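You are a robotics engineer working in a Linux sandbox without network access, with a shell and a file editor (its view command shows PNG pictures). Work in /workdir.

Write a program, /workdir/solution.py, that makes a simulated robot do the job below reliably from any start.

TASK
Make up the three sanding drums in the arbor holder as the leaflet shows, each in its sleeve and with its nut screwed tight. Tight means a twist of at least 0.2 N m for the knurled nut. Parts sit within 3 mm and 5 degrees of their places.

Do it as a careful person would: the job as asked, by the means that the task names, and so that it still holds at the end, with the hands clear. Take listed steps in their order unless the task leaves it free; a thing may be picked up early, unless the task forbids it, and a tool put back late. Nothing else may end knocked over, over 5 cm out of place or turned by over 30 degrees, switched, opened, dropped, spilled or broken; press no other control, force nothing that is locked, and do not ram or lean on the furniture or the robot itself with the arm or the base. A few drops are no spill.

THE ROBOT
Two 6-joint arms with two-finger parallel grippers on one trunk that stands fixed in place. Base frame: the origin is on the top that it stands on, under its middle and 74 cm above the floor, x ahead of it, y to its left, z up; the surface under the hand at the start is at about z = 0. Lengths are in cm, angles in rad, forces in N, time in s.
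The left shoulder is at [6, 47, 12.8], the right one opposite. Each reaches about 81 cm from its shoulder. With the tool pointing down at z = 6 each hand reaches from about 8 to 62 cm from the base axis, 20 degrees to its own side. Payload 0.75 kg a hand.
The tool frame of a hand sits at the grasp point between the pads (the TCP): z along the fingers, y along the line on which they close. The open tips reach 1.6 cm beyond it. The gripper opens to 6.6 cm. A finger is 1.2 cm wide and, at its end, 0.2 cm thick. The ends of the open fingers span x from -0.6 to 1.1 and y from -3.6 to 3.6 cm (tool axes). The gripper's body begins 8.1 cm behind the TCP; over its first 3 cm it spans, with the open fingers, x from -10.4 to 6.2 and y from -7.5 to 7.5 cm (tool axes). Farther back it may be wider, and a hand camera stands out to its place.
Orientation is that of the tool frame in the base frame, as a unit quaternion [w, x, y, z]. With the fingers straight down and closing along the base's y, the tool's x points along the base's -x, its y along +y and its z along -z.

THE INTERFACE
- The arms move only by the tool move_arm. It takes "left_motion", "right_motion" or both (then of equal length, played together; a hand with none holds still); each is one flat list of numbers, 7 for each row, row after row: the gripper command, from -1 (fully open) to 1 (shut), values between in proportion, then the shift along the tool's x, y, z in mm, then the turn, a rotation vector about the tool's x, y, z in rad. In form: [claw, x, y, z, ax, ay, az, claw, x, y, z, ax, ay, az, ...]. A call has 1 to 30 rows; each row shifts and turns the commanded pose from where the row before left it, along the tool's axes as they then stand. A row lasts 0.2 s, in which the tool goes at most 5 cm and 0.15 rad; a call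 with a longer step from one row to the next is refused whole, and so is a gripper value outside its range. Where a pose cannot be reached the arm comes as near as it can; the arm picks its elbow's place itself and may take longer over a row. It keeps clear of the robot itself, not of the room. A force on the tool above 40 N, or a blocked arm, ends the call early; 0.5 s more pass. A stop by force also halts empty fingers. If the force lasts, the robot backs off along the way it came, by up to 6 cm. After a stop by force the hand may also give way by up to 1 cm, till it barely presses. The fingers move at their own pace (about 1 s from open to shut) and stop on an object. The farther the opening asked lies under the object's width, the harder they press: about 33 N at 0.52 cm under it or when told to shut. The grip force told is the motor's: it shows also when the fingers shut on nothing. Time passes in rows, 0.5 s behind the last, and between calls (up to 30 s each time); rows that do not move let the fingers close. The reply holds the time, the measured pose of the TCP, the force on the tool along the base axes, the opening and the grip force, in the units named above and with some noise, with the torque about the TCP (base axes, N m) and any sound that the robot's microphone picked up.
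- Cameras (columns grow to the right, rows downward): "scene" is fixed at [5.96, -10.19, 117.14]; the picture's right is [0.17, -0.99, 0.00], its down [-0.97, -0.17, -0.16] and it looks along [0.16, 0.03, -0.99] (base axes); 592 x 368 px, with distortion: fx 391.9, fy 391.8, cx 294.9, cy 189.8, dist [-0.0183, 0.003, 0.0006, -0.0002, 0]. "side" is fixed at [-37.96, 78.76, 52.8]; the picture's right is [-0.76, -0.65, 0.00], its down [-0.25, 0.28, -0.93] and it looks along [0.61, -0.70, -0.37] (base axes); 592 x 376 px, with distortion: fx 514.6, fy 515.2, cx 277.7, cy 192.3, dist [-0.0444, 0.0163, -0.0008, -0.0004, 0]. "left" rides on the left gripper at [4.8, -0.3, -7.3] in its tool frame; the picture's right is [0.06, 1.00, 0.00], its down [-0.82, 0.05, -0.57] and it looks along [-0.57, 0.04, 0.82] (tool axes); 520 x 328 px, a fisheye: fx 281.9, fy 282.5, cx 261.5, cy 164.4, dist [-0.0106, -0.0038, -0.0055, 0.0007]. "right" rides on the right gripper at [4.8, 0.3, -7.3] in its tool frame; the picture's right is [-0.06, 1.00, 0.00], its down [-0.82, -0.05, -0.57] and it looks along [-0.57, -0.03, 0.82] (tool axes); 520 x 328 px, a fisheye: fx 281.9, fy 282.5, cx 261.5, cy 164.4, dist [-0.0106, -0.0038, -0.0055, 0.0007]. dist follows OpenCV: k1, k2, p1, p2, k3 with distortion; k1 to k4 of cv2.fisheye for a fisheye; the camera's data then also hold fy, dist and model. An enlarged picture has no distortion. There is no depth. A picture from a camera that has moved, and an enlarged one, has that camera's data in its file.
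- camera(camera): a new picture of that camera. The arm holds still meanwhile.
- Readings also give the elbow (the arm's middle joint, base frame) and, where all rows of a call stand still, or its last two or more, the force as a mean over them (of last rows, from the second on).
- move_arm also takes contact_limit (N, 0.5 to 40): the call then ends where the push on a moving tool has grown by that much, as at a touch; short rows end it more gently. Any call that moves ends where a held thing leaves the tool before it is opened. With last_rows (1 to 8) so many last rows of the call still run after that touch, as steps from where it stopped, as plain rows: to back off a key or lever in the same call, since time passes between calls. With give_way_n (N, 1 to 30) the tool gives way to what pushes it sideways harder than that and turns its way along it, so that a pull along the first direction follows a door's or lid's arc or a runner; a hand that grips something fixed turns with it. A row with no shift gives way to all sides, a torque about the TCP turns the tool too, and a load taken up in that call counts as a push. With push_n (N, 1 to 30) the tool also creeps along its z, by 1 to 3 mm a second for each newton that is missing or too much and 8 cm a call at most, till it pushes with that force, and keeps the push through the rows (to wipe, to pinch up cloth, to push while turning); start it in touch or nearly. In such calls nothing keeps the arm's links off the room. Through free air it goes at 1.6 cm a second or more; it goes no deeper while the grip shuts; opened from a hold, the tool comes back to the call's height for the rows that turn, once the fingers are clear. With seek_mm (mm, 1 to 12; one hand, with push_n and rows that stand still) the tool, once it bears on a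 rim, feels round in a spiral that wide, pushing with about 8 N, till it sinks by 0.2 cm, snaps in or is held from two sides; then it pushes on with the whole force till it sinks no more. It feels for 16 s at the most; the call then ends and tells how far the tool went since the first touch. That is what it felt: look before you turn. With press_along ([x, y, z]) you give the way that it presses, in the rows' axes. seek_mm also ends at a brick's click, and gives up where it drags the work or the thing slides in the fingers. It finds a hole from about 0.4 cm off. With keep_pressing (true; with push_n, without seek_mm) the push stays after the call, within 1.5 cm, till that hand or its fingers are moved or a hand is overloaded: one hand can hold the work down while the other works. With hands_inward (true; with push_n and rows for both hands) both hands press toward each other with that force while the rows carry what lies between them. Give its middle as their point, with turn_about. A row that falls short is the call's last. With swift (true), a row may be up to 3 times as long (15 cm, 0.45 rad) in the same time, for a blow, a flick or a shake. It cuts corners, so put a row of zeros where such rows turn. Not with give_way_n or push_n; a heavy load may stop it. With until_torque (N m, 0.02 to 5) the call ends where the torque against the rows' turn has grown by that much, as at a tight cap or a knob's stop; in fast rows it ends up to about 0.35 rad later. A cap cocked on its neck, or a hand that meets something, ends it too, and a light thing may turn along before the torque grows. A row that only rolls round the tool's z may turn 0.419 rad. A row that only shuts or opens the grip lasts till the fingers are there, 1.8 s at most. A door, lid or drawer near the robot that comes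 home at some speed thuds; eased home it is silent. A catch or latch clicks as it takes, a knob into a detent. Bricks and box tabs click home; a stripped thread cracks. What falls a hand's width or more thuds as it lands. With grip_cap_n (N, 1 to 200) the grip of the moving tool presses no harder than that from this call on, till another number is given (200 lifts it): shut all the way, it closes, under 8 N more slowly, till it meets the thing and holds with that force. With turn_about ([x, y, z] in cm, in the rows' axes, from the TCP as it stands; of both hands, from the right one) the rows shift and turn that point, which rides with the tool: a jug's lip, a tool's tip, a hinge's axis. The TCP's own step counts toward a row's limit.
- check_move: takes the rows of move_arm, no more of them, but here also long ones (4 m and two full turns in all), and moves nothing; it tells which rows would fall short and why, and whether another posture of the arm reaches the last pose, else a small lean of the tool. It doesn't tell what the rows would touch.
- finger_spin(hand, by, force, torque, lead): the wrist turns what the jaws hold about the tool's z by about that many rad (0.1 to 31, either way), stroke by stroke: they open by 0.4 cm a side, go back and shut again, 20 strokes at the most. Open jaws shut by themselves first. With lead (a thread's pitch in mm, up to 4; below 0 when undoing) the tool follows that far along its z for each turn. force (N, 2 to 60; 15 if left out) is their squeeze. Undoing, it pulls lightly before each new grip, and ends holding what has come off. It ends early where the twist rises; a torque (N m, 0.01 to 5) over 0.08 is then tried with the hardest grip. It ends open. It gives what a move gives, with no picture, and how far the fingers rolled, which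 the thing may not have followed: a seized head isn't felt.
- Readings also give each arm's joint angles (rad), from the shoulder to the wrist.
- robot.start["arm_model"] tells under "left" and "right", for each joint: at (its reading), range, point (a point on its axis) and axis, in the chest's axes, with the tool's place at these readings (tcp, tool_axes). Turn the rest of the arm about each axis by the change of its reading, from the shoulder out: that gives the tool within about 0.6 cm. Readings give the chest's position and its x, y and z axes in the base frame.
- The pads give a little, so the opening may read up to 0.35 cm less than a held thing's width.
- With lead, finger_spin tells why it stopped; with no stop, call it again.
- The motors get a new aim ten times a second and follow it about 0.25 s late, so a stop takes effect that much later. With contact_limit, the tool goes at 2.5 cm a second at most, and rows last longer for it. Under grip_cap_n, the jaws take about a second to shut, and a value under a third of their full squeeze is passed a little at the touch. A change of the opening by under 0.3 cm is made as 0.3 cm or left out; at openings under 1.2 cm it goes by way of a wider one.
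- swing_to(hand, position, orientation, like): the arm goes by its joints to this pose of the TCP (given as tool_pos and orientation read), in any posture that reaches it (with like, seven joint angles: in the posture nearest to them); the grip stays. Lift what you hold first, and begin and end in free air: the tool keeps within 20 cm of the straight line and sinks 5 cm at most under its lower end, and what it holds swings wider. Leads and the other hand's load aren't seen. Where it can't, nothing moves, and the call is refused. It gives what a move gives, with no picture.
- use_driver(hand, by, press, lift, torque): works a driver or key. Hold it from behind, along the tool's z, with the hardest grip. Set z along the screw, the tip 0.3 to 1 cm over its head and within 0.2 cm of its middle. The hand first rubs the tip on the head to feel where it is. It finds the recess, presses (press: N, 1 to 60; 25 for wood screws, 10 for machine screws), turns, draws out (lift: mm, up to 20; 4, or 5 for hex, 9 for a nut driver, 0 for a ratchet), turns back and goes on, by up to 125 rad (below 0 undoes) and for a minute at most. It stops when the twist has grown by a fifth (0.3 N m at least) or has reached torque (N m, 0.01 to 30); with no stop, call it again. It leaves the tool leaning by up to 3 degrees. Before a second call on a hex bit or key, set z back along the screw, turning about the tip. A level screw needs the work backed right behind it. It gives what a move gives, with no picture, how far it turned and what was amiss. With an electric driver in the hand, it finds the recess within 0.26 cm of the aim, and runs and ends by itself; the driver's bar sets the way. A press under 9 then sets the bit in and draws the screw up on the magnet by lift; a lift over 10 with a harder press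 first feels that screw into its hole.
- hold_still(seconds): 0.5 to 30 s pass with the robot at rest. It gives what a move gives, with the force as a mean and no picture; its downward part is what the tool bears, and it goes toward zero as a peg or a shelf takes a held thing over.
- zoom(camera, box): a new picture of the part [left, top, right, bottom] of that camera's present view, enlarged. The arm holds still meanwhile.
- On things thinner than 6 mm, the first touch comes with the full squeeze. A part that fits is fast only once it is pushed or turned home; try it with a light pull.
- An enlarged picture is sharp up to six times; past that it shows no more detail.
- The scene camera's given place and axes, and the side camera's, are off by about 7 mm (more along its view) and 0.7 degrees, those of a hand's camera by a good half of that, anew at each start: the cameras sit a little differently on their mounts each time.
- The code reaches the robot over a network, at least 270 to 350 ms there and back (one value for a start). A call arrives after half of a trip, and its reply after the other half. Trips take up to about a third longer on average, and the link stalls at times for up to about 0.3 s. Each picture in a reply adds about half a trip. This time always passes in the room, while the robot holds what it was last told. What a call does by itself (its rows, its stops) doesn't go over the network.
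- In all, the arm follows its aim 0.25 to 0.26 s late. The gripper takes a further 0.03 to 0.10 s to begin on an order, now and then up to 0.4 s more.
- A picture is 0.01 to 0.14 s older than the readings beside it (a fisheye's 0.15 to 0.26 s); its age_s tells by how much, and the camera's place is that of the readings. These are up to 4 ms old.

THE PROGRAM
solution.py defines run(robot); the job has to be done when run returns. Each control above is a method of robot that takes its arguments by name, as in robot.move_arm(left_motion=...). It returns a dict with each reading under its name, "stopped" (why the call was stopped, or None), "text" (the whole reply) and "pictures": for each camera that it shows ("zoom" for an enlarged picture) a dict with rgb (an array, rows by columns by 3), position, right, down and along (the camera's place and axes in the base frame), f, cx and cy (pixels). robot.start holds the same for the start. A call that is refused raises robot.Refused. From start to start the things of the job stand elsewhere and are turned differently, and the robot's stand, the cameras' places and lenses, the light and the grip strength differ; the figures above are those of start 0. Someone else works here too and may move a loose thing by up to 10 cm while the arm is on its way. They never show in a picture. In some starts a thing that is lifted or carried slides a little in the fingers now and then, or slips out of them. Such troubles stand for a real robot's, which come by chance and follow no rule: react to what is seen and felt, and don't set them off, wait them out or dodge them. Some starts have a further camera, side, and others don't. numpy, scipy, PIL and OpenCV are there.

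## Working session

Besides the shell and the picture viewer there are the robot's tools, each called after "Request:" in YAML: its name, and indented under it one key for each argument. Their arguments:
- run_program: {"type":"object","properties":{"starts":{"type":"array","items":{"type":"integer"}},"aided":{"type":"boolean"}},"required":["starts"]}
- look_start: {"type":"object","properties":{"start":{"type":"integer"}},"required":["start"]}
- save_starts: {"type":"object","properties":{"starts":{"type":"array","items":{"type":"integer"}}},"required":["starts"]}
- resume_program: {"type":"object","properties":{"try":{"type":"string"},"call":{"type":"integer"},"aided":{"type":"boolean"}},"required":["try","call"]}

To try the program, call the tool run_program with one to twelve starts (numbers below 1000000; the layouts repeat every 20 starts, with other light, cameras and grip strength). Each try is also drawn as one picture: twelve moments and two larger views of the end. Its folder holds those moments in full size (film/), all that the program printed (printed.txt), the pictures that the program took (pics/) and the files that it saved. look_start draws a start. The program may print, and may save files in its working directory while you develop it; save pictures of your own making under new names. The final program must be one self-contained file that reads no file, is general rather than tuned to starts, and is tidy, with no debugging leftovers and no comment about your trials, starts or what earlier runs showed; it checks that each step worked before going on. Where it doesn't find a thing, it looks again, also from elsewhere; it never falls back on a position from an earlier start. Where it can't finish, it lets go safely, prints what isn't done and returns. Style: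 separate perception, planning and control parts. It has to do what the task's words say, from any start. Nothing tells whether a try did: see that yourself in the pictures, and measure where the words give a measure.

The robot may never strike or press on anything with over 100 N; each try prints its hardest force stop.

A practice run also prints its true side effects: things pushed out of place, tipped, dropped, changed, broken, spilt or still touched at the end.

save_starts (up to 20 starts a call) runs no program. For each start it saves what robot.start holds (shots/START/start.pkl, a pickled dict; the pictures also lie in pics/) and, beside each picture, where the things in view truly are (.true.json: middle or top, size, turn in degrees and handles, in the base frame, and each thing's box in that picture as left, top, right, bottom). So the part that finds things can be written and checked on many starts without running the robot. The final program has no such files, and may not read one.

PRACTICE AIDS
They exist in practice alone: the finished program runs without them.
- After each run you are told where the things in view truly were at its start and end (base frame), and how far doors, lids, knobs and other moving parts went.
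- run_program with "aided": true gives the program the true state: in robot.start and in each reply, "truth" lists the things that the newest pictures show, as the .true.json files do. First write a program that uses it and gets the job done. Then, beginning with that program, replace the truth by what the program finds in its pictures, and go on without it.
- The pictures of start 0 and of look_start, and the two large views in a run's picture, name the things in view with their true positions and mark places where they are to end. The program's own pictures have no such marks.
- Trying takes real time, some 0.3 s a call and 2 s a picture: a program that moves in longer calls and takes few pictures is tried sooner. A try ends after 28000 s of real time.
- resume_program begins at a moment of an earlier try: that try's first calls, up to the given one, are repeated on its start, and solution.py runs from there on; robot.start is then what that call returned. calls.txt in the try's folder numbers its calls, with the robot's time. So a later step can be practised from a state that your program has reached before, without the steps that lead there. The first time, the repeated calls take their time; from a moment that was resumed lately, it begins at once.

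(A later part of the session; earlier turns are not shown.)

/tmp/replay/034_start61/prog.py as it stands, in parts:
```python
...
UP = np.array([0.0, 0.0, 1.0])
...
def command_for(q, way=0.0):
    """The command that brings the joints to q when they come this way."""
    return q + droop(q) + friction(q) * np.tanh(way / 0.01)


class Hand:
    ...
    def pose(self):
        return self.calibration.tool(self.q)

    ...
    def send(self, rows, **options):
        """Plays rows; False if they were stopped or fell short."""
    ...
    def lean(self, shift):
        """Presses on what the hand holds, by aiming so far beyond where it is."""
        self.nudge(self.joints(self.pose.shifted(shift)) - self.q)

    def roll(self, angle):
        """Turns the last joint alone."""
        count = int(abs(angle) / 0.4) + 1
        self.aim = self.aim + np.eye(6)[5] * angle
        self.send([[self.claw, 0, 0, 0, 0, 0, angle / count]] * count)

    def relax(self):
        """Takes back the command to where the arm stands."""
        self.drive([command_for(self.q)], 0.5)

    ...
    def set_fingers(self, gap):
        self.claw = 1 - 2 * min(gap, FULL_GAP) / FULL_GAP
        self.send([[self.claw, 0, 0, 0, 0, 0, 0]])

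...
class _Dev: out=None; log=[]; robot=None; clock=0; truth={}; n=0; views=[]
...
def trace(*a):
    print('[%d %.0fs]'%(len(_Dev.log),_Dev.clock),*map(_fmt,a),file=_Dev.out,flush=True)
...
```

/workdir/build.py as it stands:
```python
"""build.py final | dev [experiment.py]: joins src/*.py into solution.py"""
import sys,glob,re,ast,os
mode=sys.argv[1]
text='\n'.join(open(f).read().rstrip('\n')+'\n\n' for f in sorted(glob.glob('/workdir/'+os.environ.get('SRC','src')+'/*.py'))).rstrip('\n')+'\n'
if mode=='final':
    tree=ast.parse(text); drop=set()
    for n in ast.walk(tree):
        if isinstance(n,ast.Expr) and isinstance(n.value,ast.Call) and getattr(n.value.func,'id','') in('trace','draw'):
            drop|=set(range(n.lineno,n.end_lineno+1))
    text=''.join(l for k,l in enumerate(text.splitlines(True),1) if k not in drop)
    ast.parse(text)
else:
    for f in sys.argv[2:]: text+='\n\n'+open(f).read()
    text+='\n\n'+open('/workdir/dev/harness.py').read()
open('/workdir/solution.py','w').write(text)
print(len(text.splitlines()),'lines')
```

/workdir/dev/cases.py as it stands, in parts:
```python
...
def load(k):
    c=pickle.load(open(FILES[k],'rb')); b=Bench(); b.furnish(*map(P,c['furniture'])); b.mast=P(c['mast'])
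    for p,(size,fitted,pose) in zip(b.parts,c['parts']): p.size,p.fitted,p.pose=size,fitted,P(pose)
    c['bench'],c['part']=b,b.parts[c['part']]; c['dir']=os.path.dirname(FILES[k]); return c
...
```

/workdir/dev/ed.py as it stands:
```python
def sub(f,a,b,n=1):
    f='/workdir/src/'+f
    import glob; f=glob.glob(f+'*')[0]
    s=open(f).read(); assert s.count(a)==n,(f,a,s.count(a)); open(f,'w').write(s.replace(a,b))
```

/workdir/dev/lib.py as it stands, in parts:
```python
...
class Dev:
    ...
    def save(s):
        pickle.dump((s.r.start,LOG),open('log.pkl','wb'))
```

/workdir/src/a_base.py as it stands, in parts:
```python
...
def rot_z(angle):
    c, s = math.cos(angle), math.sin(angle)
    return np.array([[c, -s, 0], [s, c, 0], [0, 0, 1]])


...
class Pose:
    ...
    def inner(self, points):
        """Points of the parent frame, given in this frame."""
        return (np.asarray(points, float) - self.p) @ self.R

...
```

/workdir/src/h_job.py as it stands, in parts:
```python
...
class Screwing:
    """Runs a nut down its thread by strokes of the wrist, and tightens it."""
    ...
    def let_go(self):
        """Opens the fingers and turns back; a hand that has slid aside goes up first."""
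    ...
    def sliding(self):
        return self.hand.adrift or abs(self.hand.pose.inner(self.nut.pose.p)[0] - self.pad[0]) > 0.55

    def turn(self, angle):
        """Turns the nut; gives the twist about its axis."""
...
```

```bash
cd /workdir && python3 - <<'E'
import pickle,numpy as np
np.set_printoptions(precision=3,suppress=True,linewidth=200)
d='runs/036_start62'; s,log=pickle.load(open(d+'/log.pkl','rb'))
for lo,hi in ((1013,1157),(1194,1338)):
    R=[]
    for l in open(d+'/out.txt'):
        w=l.split()
        if ' roll ' in l and 'twist' in l and lo<int(w[0][1:])<=hi:
            r=log[int(w[0][1:])-1][3]; p=np.array(r['left_tool_pos'])
            y={t['name'].split()[-1]:t['yaw'] for t in r['truth'] if np.linalg.norm(np.array(t['centre'][:2])-p[:2])<4.5}
            R.append((float(w[5]),r['left_wrist_torque'][2],(y['nut']-y['arbor'])%360,y['arbor'],float(w[3]),r['left_finger_gap']))
    R=np.array(R).reshape(-1,4,6); print(R.shape)
    for g in R.reshape(-1,3,4,6): print('twist',g[...,0].mean(0),'raw',g[...,1].mean().round(3),'rel',g[...,2].mean(1),'arbor',g[...,3].mean(1),'q5',g[:,0,4],'gap',g[...,5].mean(1))
print(log[1100][3]['text'][:700])
E
```

```text
(36, 4, 6)
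twist [ 0.048  0.029 -0.008  0.04 ] raw 0.081 rel [50.   48.   46.25] arbor [-98. -98. -98.] q5 [-2.101 -2.073 -2.047] gap [2.46 2.46 2.46]
twist [0.063 0.021 0.039 0.048] raw 0.088 rel [45.   43.   41.25] arbor [-98. -98. -98.] q5 [-2.019 -1.988 -1.958] gap [2.46 2.46 2.46]
twist [0.036 0.028 0.019 0.014] raw 0.072 rel [40.5 39.  37. ] arbor [-98.5 -99.  -99. ] q5 [-1.927 -1.901 -1.866] gap [2.46 2.46 2.46]
twist [0.101 0.064 0.076 0.051] raw 0.126 rel [37. 35. 35.] arbor [-100. -100. -101.] q5 [-1.838 -1.808 -1.775] gap [2.46 2.46 2.46]
twist [0.158 0.102 0.067 0.083] raw 0.158 rel [34. 33. 33.] arbor [-101.75 -102.   -103.  ] q5 [-1.749 -1.716 -1.689] gap [2.46 2.46 2.46]
twist [0.189 0.117 0.116 0.117] raw 0.196 rel [31.75 31.   31.  ] arbor [-103.5 -104.  -105. ] q5 [-1.656 -1.628 -1.597] gap [2.46 2.46 2.46]
twist [0.172 0.121 0.132 0.141] raw 0.213 rel [31.   29.75 29.  ] arbor [-106.   -106.75 -107.  ] q5 [-1.571 -1.538 -1.511] gap [2.46 2.46 2.46]
twist [0.158 0.132 0.137 0.144] raw 0.211 rel [29. 28. 28.] arbor [-108. -109. -110.] q5 [-1.478 -1.449 -1.415] gap [2.46 2.46 2.46]
twist [0.184 0.151 0.139 0.15 ] raw 0.226 rel [27.75 27.   27.  ] arbor [-110.75 -111.   -112.  ] q5 [-1.388 -1.36  -1.33 ] gap [2.46  2.482 2.49 ]
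twist [0.13  0.131 0.12  0.127] raw 0.205 rel [26.5  26.   25.75] arbor [-111.   -110.5  -109.25] q5 [-1.299 -1.264 -1.237] gap [2.49 2.52 2.52]
twist [0.09  0.103 0.085 0.105] raw 0.159 rel [25.75 26.   25.5 ] arbor [-106.75 -103.5   -99.75] q5 [-1.206 -1.176 -1.145] gap [2.52  2.498 2.46 ]
twist [0.128 0.093 0.124 0.089] raw 0.172 rel [26.   25.75 25.  ] arbor [-100.   -100.75 -101.  ] q5 [-1.114 -1.086 -1.056] gap [2.46 2.46 2.46]
(36, 4, 6)
twist [ 0.    -0.01   0.017 -0.006] raw 0.061 rel [53. 53. 53.] arbor [-26. -28. -30.] q5 [-2.59  -2.557 -2.52 ] gap [2.52 2.52 2.52]
twist [-0.004 -0.002  0.002 -0.006] raw 0.058 rel [53. 53. 53.] arbor [-31. -33. -35.] q5 [-2.494 -2.468 -2.438] gap [2.52 2.52 2.52]
twist [0.02  0.035 0.013 0.023] raw 0.082 rel [53.   49.75 48.  ] arbor [-36.   -34.75 -34.  ] q5 [-2.409 -2.375 -2.347] gap [2.52 2.52 2.52]
twist [0.017 0.058 0.024 0.008] raw 0.086 rel [46. 45. 43.] arbor [-35. -35. -35.] q5 [-2.309 -2.288 -2.253] gap [2.52 2.52 2.52]
twist [0.045 0.082 0.053 0.071] raw 0.12 rel [42. 41. 40.] arbor [-35. -36. -36.] q5 [-2.232 -2.197 -2.168] gap [2.52 2.52 2.52]
twist [0.086 0.084 0.074 0.077] raw 0.138 rel [38.25 37.   36.  ] arbor [-36.25 -37.   -37.  ] q5 [-2.136 -2.107 -2.077] gap [2.52 2.52 2.52]
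twist [0.108 0.095 0.086 0.102] raw 0.157 rel [35.  34.5 34. ] arbor [-38.  -38.5 -39. ] q5 [-2.047 -2.018 -1.986] gap [2.52 2.52 2.52]
twist [0.113 0.083 0.112 0.096] raw 0.162 rel [33.   33.   32.25] arbor [-39.   -39.   -39.25] q5 [-1.96  -1.934 -1.899] gap [2.52 2.52 2.49]
twist [0.087 0.088 0.067 0.05 ] raw 0.146 rel [32. 32. 32.] arbor [-39.   -37.25 -38.  ] q5 [-1.873 -1.838 -1.81 ] gap [2.49  2.468 2.46 ]
twist [0.135 0.116 0.108 0.119] raw 0.189 rel [32.  31.5 31. ] arbor [-39.  -39.5 -40. ] q5 [-1.78  -1.751 -1.724] gap [2.46 2.46 2.46]
twist [0.162 0.132 0.128 0.123] raw 0.213 rel [30.   29.75 29.5 ] arbor [-41.   -41.75 -42.5 ] q5 [-1.686 -1.663 -1.63 ] gap [2.46 2.46 2.46]
twist [0.202 0.157 0.159 0.156] raw 0.243 rel [28.5 28.  28. ] arbor [-43.25 -44.   -45.  ] q5 [-1.597 -1.574 -1.539] gap [2.46 2.46 2.46]
clock: 1762.2
left_tool_pos: [28.2, 3.94, 10.38]
left_orientation: [0.009, -0.184, 0.983, 0.003]
left_contact_force: [2.3, -5.4, 4.8]
left_mean force: [2.71, -4.37, 5.32]
left_wrist_torque: [0.06, 0.04, 0.22]
left_finger_gap: 2.46
left_grip_force: 20.5
left_joint angles: [1.103, 0.48, 0.0, 1.304, -0.019, 1.36, 1.475]
left_elbow: [14.59, 29.89, 36.69]
right_tool_pos: [28.99, -61.08, 24.82]
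right_orientation: [0.005, 0.272, 0.962, -0.001]
right_contact_force: [-1.2, -0.4, 0.3]
right_mean force: [-0.23, 0.16, 0.03]
right_wrist_torque: [0.03, -0.04, 0.0]
right_finger_gap: 4.18
right_grip_force: 0.0
right_joint angles: [-0.55, -0.3, 0.0, 1.819, 0.002, 1.613, 0.0]
right_elbow: [3.29, -45.32, 43.19
```

```bash
cd /workdir && cat > dev/x17.py <<'E'
RESUME=('034_start62',696)
_take=Screwing.take_hold
def rel(h,k=-1):
    p=np.array(_Dev.log[-1][3][h.side+'_tool_pos']); T=_Dev.log[k][3].get('truth') or _Dev.truth
    y={t['name'].split()[-1]:t['yaw'] for t in T if np.linalg.norm(np.array(t['centre'][:2])-p[:2])<4.5}
    rel.arbor=y.get('arbor',0)
    return (y['nut']-y['arbor'])%360 if 'nut' in y and 'arbor' in y else np.nan
def again(s):
    n=len(_Dev.log); s.let_go(); _take(s); return np.nanmean([rel(s.hand,k) for k in range(n-2,len(_Dev.log))])
def undo(s,goal):
    h=s.hand
    for k in range(12):
        h.set_fingers(4.4); h.relax(); h.roll(0.5-h.aim[5]); _take(s)
        for j in range(8):
            if 8<(rel(h)-goal)%360<180 or s.sliding(): break
            h.roll(-0.799 if (rel(h)-goal+180)%360-180<2 else -0.2)
        ok=8<(rel(h)-goal)%360<180
        again(s)
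        if ok: return
def take_hold(s):
    _take(s)
    if len(_Dev.log)<RESUME[1]: return
    h=s.hand; goal=25
    def go(push,rows,down=0.15,bearing=0.0,**o):
        def f():
            h.lean(h.pose.R@rot_z(bearing)@(0,push,0)-down*UP); h.aim=h.aim+np.eye(6)[5]*sum(rows)
            h.send([[1,0,0,0,0,0,a] for a in rows],**o)
        return f
    def two():
        h.lean(h.pose.R@(0,0.6,0)-0.15*UP); h.roll(0.799); h.roll(0.799)
    tests=[('swift',go(0.6,[1.2],swift=True)),('two',two),('lean1.6',go(0.6,[0.418]*4)),('nolean2.5',go(0,[0.418]*6)),('lean.3 1.2',go(0.3,[0.418]*3)),
           ('lean1 1.2',go(1.0,[0.418]*3,bearing=0.15)),('down',go(0.3,[0.418]*3,down=0.8)),('0.8',go(0.6,[0.418]*2))]
    for name,f in tests:
        undo(s,goal)
        while 8<(rel(h)-goal)%360<180: s.turn(0.12)
        out=['%.1f'%again(s)]
        try:
            for k in range(6):
                f(); t=s.turn(0.0); x=h.pose.inner(s.nut.pose.p)[0]; F=np.linalg.norm(h.force); rel(h); a=rel.arbor
                out.append('%.1f (x %.1f F %.0f t %.2f a %d)'%(again(s),x,F,t,a))
        except h.robot.Refused as e: h.aim=command_for(h.q); h.adrift=True; out.append(str(e)); again(s)
        trace('EXP',name,*out)
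    raise SystemError
Screwing.take_hold=take_hold
E
SRC=src_034 python3 build.py dev dev/x17.py
```

```text
2485 lines
```

Request:
resume_program:
  try: "034_start62"
  call: 696
  aided: true

```text
start 62: the program ran to its end; ended at 2783 s after 1130 calls; force stops 0; side effects: drum nut1 is still touched; picture: runs/037_start62/film.png
truly, at the start (base frame, cm): arbor middle [15.5, 12.0, 5.0], turned -90.0 degrees; small rubber drum middle [33.3, 13.5, 2.7], turned -2.0 degrees; small sanding sleeve middle [24.6, -29.0, 2.5], turned -120.0 degrees; arbor middle [15.5, 6.5, 5.0], turned -73.0 degrees; medium rubber drum middle [9.7, -7.7, 2.7], turned 91.0 degrees; medium sanding sleeve middle [2.4, -24.4, 2.5], turned -137.0 degrees; arbor middle [15.5, 1.0, 5.0], turned -56.0 degrees; large rubber drum middle [29.0, 20.5, 2.7], turned -39.0 degrees; large sanding sleeve middle [37.7, -17.5, 2.5], turned -156.0 degrees; knurled nut middle [40.8, -3.8, 0.7], turned -115.0 degrees; knurled nut middle [33.0, -24.8, 0.7], turned -144.0 degrees; knurled nut middle [19.4, -7.6, 0.7], turned 42.0 degrees; leaflet middle [54.5, -10.5, 13.3], turned -90.0 degrees
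truly, at the end (base frame, cm): arbor middle [27.6, 3.5, 5.4], turned 24.0 degrees; small rubber drum middle [27.6, 3.5, 6.2], turned 100.0 degrees; small sanding sleeve middle [27.7, 3.5, 6.2], turned -9.0 degrees; arbor middle [27.6, -6.0, 5.4], turned -150.0 degrees; medium rubber drum middle [27.7, -6.0, 6.2], turned 72.0 degrees; medium sanding sleeve middle [27.7, -6.0, 6.2], turned -150.0 degrees; arbor middle [27.6, -15.5, 5.4], turned -90.0 degrees; large rubber drum middle [27.6, -15.4, 6.2], turned -1.0 degrees; large sanding sleeve middle [27.6, -15.4, 6.2], turned -178.0 degrees; knurled nut middle [40.8, -3.8, 0.7], turned -115.0 degrees; knurled nut middle [27.6, 3.5, 9.5], turned 50.0 degrees; knurled nut middle [19.4, -7.6, 0.7], turned 42.0 degrees; leaflet middle [54.5, -10.5, 13.3], turned -90.0 degrees; locker door middle [22.0, -96.2, 3.7], turned -93.0 degrees
  self.take_hold()
    ~~~~~~~~~~~~~~^^
  File "solution.py", line 2420, in take_hold
    raise SystemError
SystemError
```

```bash
cd /workdir && grep -E "EXP|Error|STOP" $(ls -d runs/037*)/out.txt | cut -c1-420 | head -50
```

```text
[749 1250s] EXP swift 34.1 row 1 steps farther than a row can; nothing moved
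[796 1314s] STOPPED move_arm stopped in row 2 (left hand): the held thing left the tool; the commanded pose is now the measured one
[814 1342s] STOPPED move_arm stopped in row 2 (left hand): the held thing left the tool; the commanded pose is now the measured one
[852 1397s] STOPPED move_arm stopped in row 2 (left hand): the held thing left the tool; the commanded pose is now the measured one
[887 1448s] EXP two 33.0 26.0 (x 1.1 F 13 t 0.02 a -91) 27.0 (x 2.0 F 5 t -0.08 a -89) 56.4 (x 1.7 F 1 t -0.08 a -90) 27.0 (x -0.3 F 6 t 0.14 a -104) 46.0 (x 1.6 F 1 t -0.06 a -90) 25.1 (x 1.2 F 15 t 0.01 a -92)
[966 1558s] STOPPED move_arm stopped in row 1 (left hand): the held thing left the tool; the commanded pose is now the measured one
[1054 1686s] EXP lean1.6 32.1 24.9 (x 1.2 F 16 t 0.02 a -93) 24.0 (x 2.0 F 4 t 0.00 a -89) 24.9 (x -0.0 F 12 t 0.13 a -105) 24.9 (x 0.1 F 10 t 0.15 a -105) 23.1 (x 1.1 F 15 t 0.10 a -98) 23.1 (x -0.5 F 6 t 0.15 a -105)
[1169 1854s] STOPPED move_arm stopped in row 6 (left hand): the held thing left the tool; the commanded pose is now the measured one
[1197 1894s] STOPPED move_arm stopped in row 6 (left hand): the held thing left the tool; the commanded pose is now the measured one
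[1216 1921s] STOPPED move_arm stopped in row 1 (left hand): the held thing left the tool; the commanded pose is now the measured one
[1249 1970s] STOPPED move_arm stopped in row 6 (left hand): the held thing left the tool; the commanded pose is now the measured one
[1264 1991s] EXP nolean2.5 32.2 27.1 (x 1.7 F 4 t -0.06 a -30) 27.0 (x -0.3 F 3 t 0.10 a -57) 26.0 (x 1.7 F 3 t -0.12 a -29) 25.9 (x 1.9 F 6 t 0.00 a -30) 25.1 (x -0.3 F 3 t 0.07 a -53) 24.0 (x 1.8 F 4 t -0.08 a -30)
[1397 2176s] STOPPED move_arm stopped in row 1 (left hand): the held thing left the tool; the commanded pose is now the measured one
[1429 2225s] EXP lean.3 1.2 31.4 27.0 (x 0.4 F 13 t 0.15 a -47) 26.2 (x 0.3 F 10 t 0.12 a -49) 26.1 (x 0.3 F 10 t 0.12 a -48) 26.1 (x 0.4 F 12 t 0.12 a -47) 26.0 (x 2.0 F 1 t 0.00 a -29) 25.1 (x 0.7 F 10 t 0.22 a -45)
[1464 2271s] STOPPED move_arm stopped in row 1 (left hand): the held thing left the tool; the commanded pose is now the measured one
[1483 2299s] STOPPED move_arm stopped in row 1 (left hand): the held thing left the tool; the commanded pose is now the measured one
[1517 2351s] STOPPED move_arm stopped in row 1 (left hand): the held thing left the tool; the commanded pose is now the measured one
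[1535 2379s] STOPPED move_arm stopped in row 1 (left hand): the held thing left the tool; the commanded pose is now the measured one
[1553 2406s] STOPPED move_arm stopped in row 1 (left hand): the held thing left the tool; the commanded pose is now the measured one
[1568 2429s] EXP lean1 1.2 32.2 26.9 (x 2.1 F 1 t 0.00 a -29) 27.0 (x 2.1 F 1 t 0.00 a -30) 26.9 (x 1.8 F 17 t -0.15 a -29) 26.9 (x 2.1 F 2 t 0.00 a -30) 26.9 (x 2.1 F 1 t 0.00 a -29) 26.9 (x 2.1 F 2 t 0.00 a -29)
[1700 2610s] EXP down 31.5 26.1 (x -1.0 F 8 t 0.03 a 18) 26.0 (x 0.5 F 7 t 0.13 a 15) 25.9 (x 0.0 F 5 t 0.14 a 13) 25.1 (x -0.9 F 8 t 0.04 a 18) 25.8 (x 0.2 F 9 t 0.12 a 13) 25.1 (x 0.0 F 7 t 0.13 a 12)
[1826 2783s] EXP 0.8 33.1 27.1 (x 0.7 F 7 t 0.12 a 16) 27.0 (x 0.7 F 11 t 0.11 a 15) 27.0 (x 0.7 F 8 t 0.12 a 14) 27.0 (x 0.7 F 12 t 0.07 a 14) 26.9 (x 1.0 F 8 t 0.05 a 20) 26.2 (x 0.5 F 9 t 0.12 a 13)
    raise SystemError
SystemError
```

```bash
cd /workdir && cat > dev/t45.py <<'E'
import sys,pickle,glob,re,numpy as np
np.set_printoptions(precision=2,suppress=True,linewidth=200)
from scipy.spatial.transform import Rotation
rows=[]
for d in sorted(glob.glob('/workdir/runs/030_*')+glob.glob('/workdir/runs/034_*')):
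    start,log=pickle.load(open(d+'/log.pkl','rb')); cur=[]
    def rel(r,p):
        y={t['name'].split()[-1]:t['yaw'] for t in r.get('truth',[]) if np.linalg.norm(np.array(t['centre'][:2])-p[:2])<4.5}
        return (y['nut']-y['arbor']) if 'arbor' in y and 'nut' in y else np.nan
    for l in open(d+'/out.txt'):
        if '= tighten' in l: side=l.split()[-1]; name=l.split()[-3]; cur=[]
        elif ' roll ' in l and 'twist' in l:
            w=l.split(); c=int(w[0][1:]); r=log[c-1][3]; p=np.array(r[side+'_tool_pos'])
            xyz=[float(v) for v in l[l.rindex('[')+1:l.rindex(']')].split()]
            R=Rotation.from_quat(np.roll(r[side+'_orientation'],-1)).as_matrix(); F=np.array(r[side+'_contact_force'])@R
            cur.append((float(w[5]),rel(r,p),r[side+'_grip_force'],*xyz,*F,r[side+'_finger_gap'],log[c-1][2][side+'_motion'][6]))
        elif 'SCREWED' in l:
            c=int(l.split()[0][1:]); end=[rel(e[3],p) for e in log[c-1:]]; end=[e for e in end if e==e]
            A=np.array(cur); G=np.median(A[:,2]); left=(A[:,1]-end[-1]+180)%360-180
            print(d[-7:],name[:3],'%dN'%G,'best-final %d'%np.nanmin(left[-25:]),end='; ')
            for k in range(len(A)-1,0,-1):
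                if abs(left[k])>8: break
                rows.append((A[k,0]/G*20,np.nanmin(left[max(0,k-12):k][np.abs(left[max(0,k-12):k])<30],initial=30)-left[k],left[k],G,*A[k,3:]))
np.save('/tmp/rows.npy',np.array(rows))
E
python3 dev/t45.py | fold -w 200; python3 - <<'E'
import numpy as np
np.set_printoptions(precision=2,suppress=True,linewidth=200)
R=np.load('/tmp/rows.npy'); R=R[R[:,3]<27]; print(len(R))
for name,col,edges in (('x',4,np.arange(-0.3,1.2,0.15)),('z',6,np.arange(1.6,2.5,0.1)),('Fx',7,np.arange(-12,12,3)),('Fy',8,np.arange(-18,6,3)),('Fz',9,np.arange(-9,12,3)),('step',11,[0.1,0.13,0.16,0.21,0.35])):
    print(name)
    for a,b in zip(edges,edges[1:]):
        m=(R[:,col]>=a)&(R[:,col]<b)
        if m.sum()>15: print('  %.2f n %d'%(a,m.sum()),np.percentile(R[m,0],[10,50,90]),'advanced %.2f'%np.mean((R[m,1]>0.5)&(R[m,2]<3)))
E
```

```text
start17 sma 24N best-final 0; start17 med 25N best-final -1; start17 lar 25N best-final 4; start17 lar 25N best-final 0; start41 med 22N best-final -1; start41 lar 23N best-final 0; start41 sma 22N be
st-final 0; start42 sma 23N best-final 1; start42 med 23N best-final 0; start42 lar 23N best-final 0; start42 sma 22N best-final -1; start45 sma 32N best-final 0; start45 med 32N best-final 1; start45
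 lar 33N best-final 0; start46 sma 32N best-final 0; start46 med 33N best-final 0; start46 lar 33N best-final -1; start47 sma 30N best-final 0; start47 med 30N best-final -1; start47 lar 30N best-fina
l 1; start48 med 26N best-final 2; start48 lar 25N best-final 0; start48 sma 25N best-final 1; start48 med 26N best-final -1; start49 med 33N best-final 0; start49 lar 33N best-final 0; start49 sma 33
N best-final 0; start50 sma 29N best-final 0; start50 lar 29N best-final -1; start50 med 30N best-final 0; start51 med 33N best-final 0; start51 lar 32N best-final 0; start19 med 33N best-final 0; sta
rt19 lar 33N best-final 0; start19 sma 32N best-final 0; start51 med 33N best-final 0; start51 lar 33N best-final -164; start51 sma 32N best-final 0; start52 sma 23N best-final -1; start52 med 23N bes
t-final 0; start52 lar 23N best-final -1; start53 lar 33N best-final -1; start53 sma 33N best-final 1; start54 med 31N best-final 0; start54 sma 31N best-final 0; start54 lar 30N best-final 0; start55
 sma 22N best-final 1; start55 lar 22N best-final -1; start55 med 22N best-final 0; start56 med 29N best-final 0; start56 lar 29N best-final 0; start56 sma 29N best-final 0; start57 sma 33N best-final
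 -1; start57 med 33N best-final 0; start57 lar 32N best-final 0; start58 lar 22N best-final -1; start58 med 23N best-final 1; start58 sma 22N best-final 0; start60 sma 33N best-final -175; start60 lar
 33N best-final 0; start60 med 33N best-final 0; /workdir/dev/t45.py:20: RuntimeWarning: All-NaN slice encountered
  print(d[-7:],name[:3],'%dN'%G,'best-final %d'%np.nanmin(left[-25:]),end='; ')
Traceback (most recent call last):
  File "/workdir/dev/t45.py", line 20, in <module>
    print(d[-7:],name[:3],'%dN'%G,'best-final %d'%np.nanmin(left[-25:]),end='; ')
                                  ~~~~~~~~~~~~~~~^~~~~~~~~~~~~~~~~~~~~~
ValueError: cannot convert float NaN to integer
Traceback (most recent call last):
  File "<stdin>", line 3, in <module>
FileNotFoundError: [Errno 2] No such file or directory: '/tmp/rows.npy'
```

```bash
cd /workdir && sed -i "s/'best-final %d'/'%.0f'/" dev/t45.py; cat > /tmp/s.py <<'E'
import pickle,numpy as np,sys
for d,lo,hi in (('034_start51',870,930),('034_start60',540,600)):
    s,log=pickle.load(open('runs/'+d+'/log.pkl','rb')); out=[]
    side=[k for k in ('left','right') if k+'_motion' in log[hi-12][2]][0]; p=np.array(log[hi-12][3][side+'_tool_pos'])
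    for c in list(range(lo,hi))+[hi+100,len(log)]:
        T=[t for t in log[c-1][3].get('truth',[]) if np.linalg.norm(np.array(t['centre'][:2])-p[:2])<4.5]
        y={t['name'].split()[-1]:t for t in T}
        if 'nut' in y and 'arbor' in y: out.append('%d:%d/%d'%(c,y['nut']['yaw'],y['arbor']['yaw']))
    print(d,*out)
E
python3 /tmp/s.py;  python3 dev/t45.py >/dev/null 2>&1; python3 - <<'E'
import numpy as np
np.set_printoptions(precision=2,suppress=True,linewidth=200)
R=np.load('/tmp/rows.npy'); R=R[R[:,3]<27]; print(len(R))
for name,col,edges in (('x',4,np.arange(-0.3,1.2,0.15)),('z',6,np.arange(1.6,2.5,0.1)),('Fx',7,np.arange(-12,12,3)),('Fy',8,np.arange(-18,6,3)),('Fz',9,np.arange(-9,12,3)),('step',11,[0.1,0.13,0.16,0.21,0.35])):
    print(name)
    for a,b in zip(edges,edges[1:]):
        m=(R[:,col]>=a)&(R[:,col]<b)
        if m.sum()>15: print('  %.2f n %d'%(a,m.sum()),np.percentile(R[m,0],[10,50,90]),'advanced %.2f'%np.mean((R[m,1]>0.5)&(R[m,2]<3)))
E
```

```text
034_start51 870:138/-90 871:121/-90 872:104/-90 873:89/-94 874:85/-97 875:85/-97 876:85/-97 877:85/-97 878:85/-97 879:85/-97 880:87/-95 881:89/-94 882:89/-93 883:88/-95 884:86/-96 885:85/-97 886:87/-95 887:88/-94 888:88/-94 889:88/-94 890:88/-94 891:88/-94 892:88/-94 893:88/-94 894:88/-94 895:88/-94 896:88/-94 897:88/-94 898:88/-94 899:88/-94 900:89/-93 901:86/-96 902:83/-98 903:83/-98 904:84/-97 905:84/-97 906:84/-96 907:84/-96 908:84/-96 909:84/-96 910:84/-96 911:84/-96 912:84/-96 913:84/-96 914:84/-96 915:84/-96 916:84/-96 917:85/-95 918:86/-95 919:86/-95 920:84/-97 921:83/-97 922:83/-97 923:83/-97 924:86/-94 925:86/-94 926:86/-94 927:86/-94 928:86/-94 929:86/-94 1030:86/-94 1168:86/-94
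034_start60 540:-122/-30 541:-139/-31 542:-146/-37 543:-146/-36 544:-146/-36 545:-146/-36 546:-146/-36 547:-146/-36 548:-145/-36 549:-144/-34 550:-147/-36 551:-148/-37 552:-149/-37 553:-145/-34 554:-144/-32 555:-143/-32 556:-143/-31 557:-143/-31 558:-143/-31 559:-143/-31 560:-143/-31 561:-143/-31 562:-143/-31 563:-143/-31 564:-143/-31 565:-143/-31 566:-143/-31 567:-143/-31 568:-142/-31 569:-151/-38 570:-151/-38 571:-151/-38 572:-150/-37 573:-150/-37 574:-150/-37 575:-150/-37 576:-150/-37 577:-150/-37 578:-150/-37 579:-150/-37 580:-150/-37 581:-150/-37 582:-150/-37 583:-150/-37 584:-148/-35 585:-147/-34 586:-147/-34 587:-149/-35 588:-149/-35 589:-147/-33 590:-145/-32 591:-145/-32 592:-145/-31 593:-145/-31 594:-145/-31 595:-145/-31 596:-145/-31 597:-145/-31 598:-145/-31 599:-145/-31 700:-145/-31 1016:-145/-31
1183
x
  -0.15 n 19 [0.01 0.05 0.2 ] advanced 0.00
  0.00 n 47 [-0.    0.06  0.18] advanced 0.02
  0.15 n 66 [0.02 0.11 0.18] advanced 0.03
  0.30 n 184 [0.06 0.13 0.19] advanced 0.05
  0.45 n 287 [0.05 0.14 0.19] advanced 0.09
  0.60 n 279 [0.05 0.14 0.2 ] advanced 0.06
  0.75 n 211 [0.04 0.12 0.2 ] advanced 0.07
  0.90 n 77 [0.04 0.11 0.16] advanced 0.09
z
  1.70 n 37 [0.06 0.14 0.18] advanced 0.08
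  1.80 n 200 [0.04 0.13 0.19] advanced 0.09
  1.90 n 324 [0.05 0.13 0.19] advanced 0.06
  2.00 n 358 [0.03 0.12 0.19] advanced 0.06
  2.10 n 166 [0.04 0.12 0.2 ] advanced 0.05
  2.20 n 79 [0.05 0.14 0.2 ] advanced 0.08
Fx
  -6.00 n 89 [0.02 0.13 0.22] advanced 0.07
  -3.00 n 301 [0.04 0.13 0.2 ] advanced 0.09
  0.00 n 383 [0.04 0.13 0.19] advanced 0.05
  3.00 n 293 [0.05 0.12 0.18] advanced 0.06
  6.00 n 87 [0.03 0.13 0.19] advanced 0.03
Fy
  -15.00 n 34 [0.05 0.13 0.21] advanced 0.03
  -12.00 n 396 [0.05 0.14 0.2 ] advanced 0.09
  -9.00 n 541 [0.05 0.13 0.19] advanced 0.06
  -6.00 n 119 [0.02 0.1  0.18] advanced 0.06
  -3.00 n 30 [-0.    0.06  0.15] advanced 0.03
  0.00 n 33 [0.01 0.1  0.18] advanced 0.00
Fz
  -6.00 n 22 [-0.    0.03  0.14] advanced 0.00
  -3.00 n 161 [0.02 0.11 0.18] advanced 0.06
  0.00 n 730 [0.04 0.12 0.19] advanced 0.06
  3.00 n 257 [0.08 0.15 0.2 ] advanced 0.09
step
  0.10 n 585 [0.05 0.13 0.2 ] advanced 0.07
  0.13 n 28 [0.1  0.14 0.19] advanced 0.04
  0.16 n 497 [0.05 0.13 0.19] advanced 0.07
  0.21 n 62 [-0.    0.04  0.17] advanced 0.00
```

```bash
cd /workdir && PYTHONPATH=dev python3 - <<'E'
from ed import sub
sub('h_','''        """Screws until the twist was ample twice, or enough in two of many tries."""''','''        """Screws until the twist was ample twice, or enough in two of many tries, for a weak grip slips."""''')
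sub('h_','for count in range(26):','for count in range(30):')
sub('h_','''            if len(twists) >= 8 or (len(twists) >= 3 and twists[-2] > self.AMPLE):''','''            if len(twists) >= 12 or (len(twists) >= 3 and twists[-2] > self.AMPLE - 0.006 * len(twists)):''')
sub('h_','0.11, 0.14, 0.21, 0.28 ','0.11, 0.14, 0.21, 0.3 ')
E
grep -n "AMPLE" src/h_job.py; awk -F'[][ ]' '$2>=150 && $2<=232' runs/034_start55/out.txt | cut -c1-170 | head -100
```

```text
339:    SNUG, SEATED, ENOUGH, AMPLE = 0.11, 0.14, 0.21, 0.3    # twists, N m
448:            if len(twists) >= 12 or (len(twists) >= 3 and twists[-2] > self.AMPLE - 0.006 * len(twists)):
[150 273s] hold arbor [ -1.51  -0.08 -17.97   0.25   1.44  -0.  ] 186 335 0.555 gap 0.620
[151 273s] hold arbor [ -0.51  -0.05 -32.59   0.22   0.04   0.  ] 397 407 0.975 gap 0.620
[151 273s]    way 1 0.000
[153 278s] hold arbor [ 24.62   0.02   8.05   0.04 -10.81  -0.  ] 144 305 0.472 gap 0.650
[154 278s] hold arbor [ 40.02  -0.67  -0.54  -0.77 -26.8   -0.  ] 341 443 0.770 gap 0.650
[154 278s]    turn -30.000 0.000 0.000
[155 278s]   holder 0.068 [ 0.16  0.14  0.13  0.    0.   -0.03] 90 90
[156 282s]   settle 1 [ 0.78 -0.93  3.6 ]
[157 283s]    lower [ 0.31 -1.51  4.05] F [ 0.1 -0.6  1.4]
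[158 284s]    lower [ 0.25 -0.54  0.21] F [2.3 3.7 0.7]
[159 285s]    lower [ 0.52 -0.1  -1.67] F [0.3 2.4 0.5]
[160 286s]    lower [ 0.34  0.4  -4.9 ] F [1.7 3.5 0.5]
[161 288s]    lower [ 0.57  4.44 -6.17] F [0.1 1.4 7.5]
[162 289s]    lower [ 0.79  5.48 -6.18] F [0.7 1.8 8.6]
[163 289s] hold arbor [-8.47  0.94  6.35  0.88  7.89  0.  ] 357 392 0.911 gap 0.650
[163 289s] left 2.396
[163 289s] MISSED 2.396
[165 292s]    way 1 0.000
[167 293s] hold arbor [-1.09 -0.49  0.24 -0.28  0.67  0.  ] 365 394 0.926 gap 0.650
[167 293s]    turn -30.000 0.000 0.000
[168 293s]   holder 0.068 [-0.18  0.   -0.15  0.   -0.01 -0.03] 70 73
[168 293s]   settle 0 [ 0.31 -1.15  1.89]
[169 296s]    lower [-0.86 -1.3   7.24] F [2.4 5.2 0. ]
[170 297s]    lower [0.2  0.24 5.5 ] F [0.7 1.6 1.7]
[171 298s]    lower [ 0.12 -0.1   4.56] F [-0.4 -0.5  1.3]
[172 299s]    lower [0.5  0.34 2.47] F [-0.8  0.4  1. ]
[173 301s]    lower [ 0.29 -0.12 -2.4 ] F [0.3 0.3 6.4]
[174 302s]    lower [ 1.81  2.36 -2.61] F [ 1.6  2.1 12.2]
[175 302s] hold arbor [-1.71  2.11 -0.05  1.36  1.18 -0.  ] 347 392 0.885 gap 0.650
[175 302s] left 2.130
[175 302s] MISSED 2.130
[177 305s]    way 1 0.000
[179 306s] hold arbor [ 0.8  -0.3   0.35 -0.19 -0.61 -0.  ] 356 392 0.908 gap 0.650
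[179 306s]    turn -30.000 0.000 0.000
[180 306s]   holder 0.068 [-0.14 -0.07 -0.01 -0.04 -0.   -0.  ] 80 80
[182 310s]   settle 2 [ 0.59 -0.9  -0.58]
[183 311s]    lower [ 0.02 -0.62  5.17] F [-0.3 -0.2  1. ]
[184 312s]    lower [0.37 0.34 0.86] F [0.9 0.2 1.7]
[185 313s]    lower [0.2  3.11 0.12] F [1.  3.2 8.5]
[186 314s]    lower [0.41 4.74 0.04] F [ 1.3  2.8 10.7]
[187 314s] hold arbor [-4.87 -0.2   0.15 -0.11  3.16  0.  ] 354 398 0.889 gap 0.650
[187 314s]    turn -30.000 0.000 0.000
[187 314s] left 2.411
[187 314s] MISSED 2.411
[189 317s]    way 1 0.000
[191 319s] hold arbor [ 0.39 -0.44 -0.14 -0.27 -0.2  -0.  ] 356 398 0.894 gap 0.650
[191 319s]    turn -30.000 0.000 0.000
[192 319s]   holder 0.067 [ 0.02  0.17  0.03 -0.02 -0.01 -0.03] 84 84
[193 321s]   settle 1 [-0.47  0.19  1.11]
[194 322s]    lower [-0.77 -0.76  6.53] F [-0.2 -0.3  0.7]
[195 323s]    lower [-0.51 -0.66  3.48] F [-0.7  0.6  1. ]
[196 324s]    lower [-0.08 -0.13 -0.1 ] F [-1.2  0.8  1.2]
[197 325s]    lower [ 0.06 -0.13 -2.6 ] F [0.7 0.7 5.2]
[198 326s]    lower [ 1.39  1.92 -2.82] F [1.5 3.1 9.7]
[199 326s] hold arbor [-2.16  1.67  0.08  0.92  1.32 -0.  ] 183 401 0.456 gap 0.650
[200 326s] hold arbor [-3.44  2.44 -0.52  1.61  2.42  0.  ] 366 404 0.906 gap 0.650
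[200 326s] left 2.061
[200 326s]    lower [-1.07 -1.5  -3.39] F [1.5 3.1 9.7]
[201 326s] hold arbor [-0.59 -0.04  0.68 -0.09  0.14  0.  ] 376 405 0.928 gap 0.650
[201 326s] left 2.131
[201 326s] MISSED 2.131
[203 331s]    way 1 0.000
[205 333s] hold arbor [ 1.53 -1.01  0.26 -0.65 -1.06 -0.  ] 361 403 0.896 gap 0.650
[205 333s]    turn -18.000 0.578 0.231
[206 333s]   holder 0.067 [-0.23 -0.18 -0.07 -0.01 -0.01 -0.  ] 83 83
[210 338s]   settle 4 [-1.08  0.35 -1.17]
[211 339s]    lower [-1.14 -0.08  6.56] F [0.6 1.8 0.6]
[212 340s]    lower [-1.64 -1.52  2.74] F [ 0.1 -0.2  1.2]
[213 342s]    lower [-0.74 -1.05  0.24] F [-1.9 -0.8  4.8]
[214 342s]    lower [0.68 1.77 0.04] F [ 1.3  2.9 10.1]
[215 342s] hold arbor [-3.38  0.62  0.16  0.42  2.19  0.  ] 380 407 0.934 gap 0.650
[215 342s]    turn -16.500 1.094 0.334
[215 342s] left 2.416
[215 342s] MISSED 2.416
[217 346s]    way 1 0.000
[219 347s] hold arbor [ 0.05 -0.46  0.05 -0.3  -0.06  0.  ] 378 407 0.929 gap 0.650
[219 347s]    turn -16.500 1.373 0.592
[220 347s]   holder 0.066 [-0.28  0.13 -0.04 -0.02 -0.02 -0.01] 96 96
[220 347s]   settle 0 [0.74 0.44 1.49]
[221 350s]    lower [-1.48 -1.19  6.27] F [-0.4  0.2  1.2]
[222 351s]    lower [0.16 0.02 3.5 ] F [ 0.1 -0.6  1. ]
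[223 352s]    lower [ 0.44  0.19 -0.17] F [0.  1.5 1. ]
[224 353s]    lower [ 0.16  0.51 -1.84] F [0.1 1.1 1.2]
[225 354s]    lower [ 0.22  0.3  -3.54] F [-0.7  0.5  1.5]
[226 355s]    lower [ 0.56  0.47 -6.44] F [-0.5 -0.9  2.2]
[227 356s]    lower [  0.22  -0.09 -13.97] F [-0.1  0.3  1.1]
[228 358s]    lower [  0.54   0.35 -20.67] F [-0.7  0.4  3.3]
[229 359s]    lower [  0.78   0.76 -23.54] F [0.2 0.6 3.8]
[230 360s]    lower [  2.3    3.06 -23.67] F [-0.1  0.9  6.1]
[231 360s] hold arbor [-1.42 -0.16  0.12 -0.08  0.88  0.  ] 385 408 0.944 gap 0.650
[231 360s] left 0.042
```

```bash
cd /workdir && ls && wc -l src/*.py && cat build.py
```

```text
build.py
cases
dev
mont.py
o.sh
pics
runs
shots
solution.py
src
src_028
src_030
src_034
src_old1
src_old2
start0
sum.sh
   133 src/a_base.py
   391 src/b_shapes.py
   335 src/c_vision.py
   143 src/d_arm.py
   210 src/e_survey.py
   359 src/f_plan.py
   249 src/g_hand.py
   565 src/h_job.py
  2385 total
"""build.py final | dev [experiment.py]: joins src/*.py into solution.py"""
import sys,glob,re,ast,os
mode=sys.argv[1]
text='\n'.join(open(f).read().rstrip('\n')+'\n\n' for f in sorted(glob.glob('/workdir/'+os.environ.get('SRC','src')+'/*.py'))).rstrip('\n')+'\n'
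if mode=='final':
    tree=ast.parse(text); drop=set()
    for n in ast.walk(tree):
        if isinstance(n,ast.Expr) and isinstance(n.value,ast.Call) and getattr(n.value.func,'id','') in('trace','draw'):
            drop|=set(range(n.lineno,n.end_lineno+1))
    text=''.join(l for k,l in enumerate(text.splitlines(True),1) if k not in drop)
    ast.parse(text)
else:
    for f in sys.argv[2:]: text+='\n\n'+open(f).read()
    text+='\n\n'+open('/workdir/dev/harness.py').read()
open('/workdir/solution.py','w').write(text)
print(len(text.splitlines()),'lines')
```

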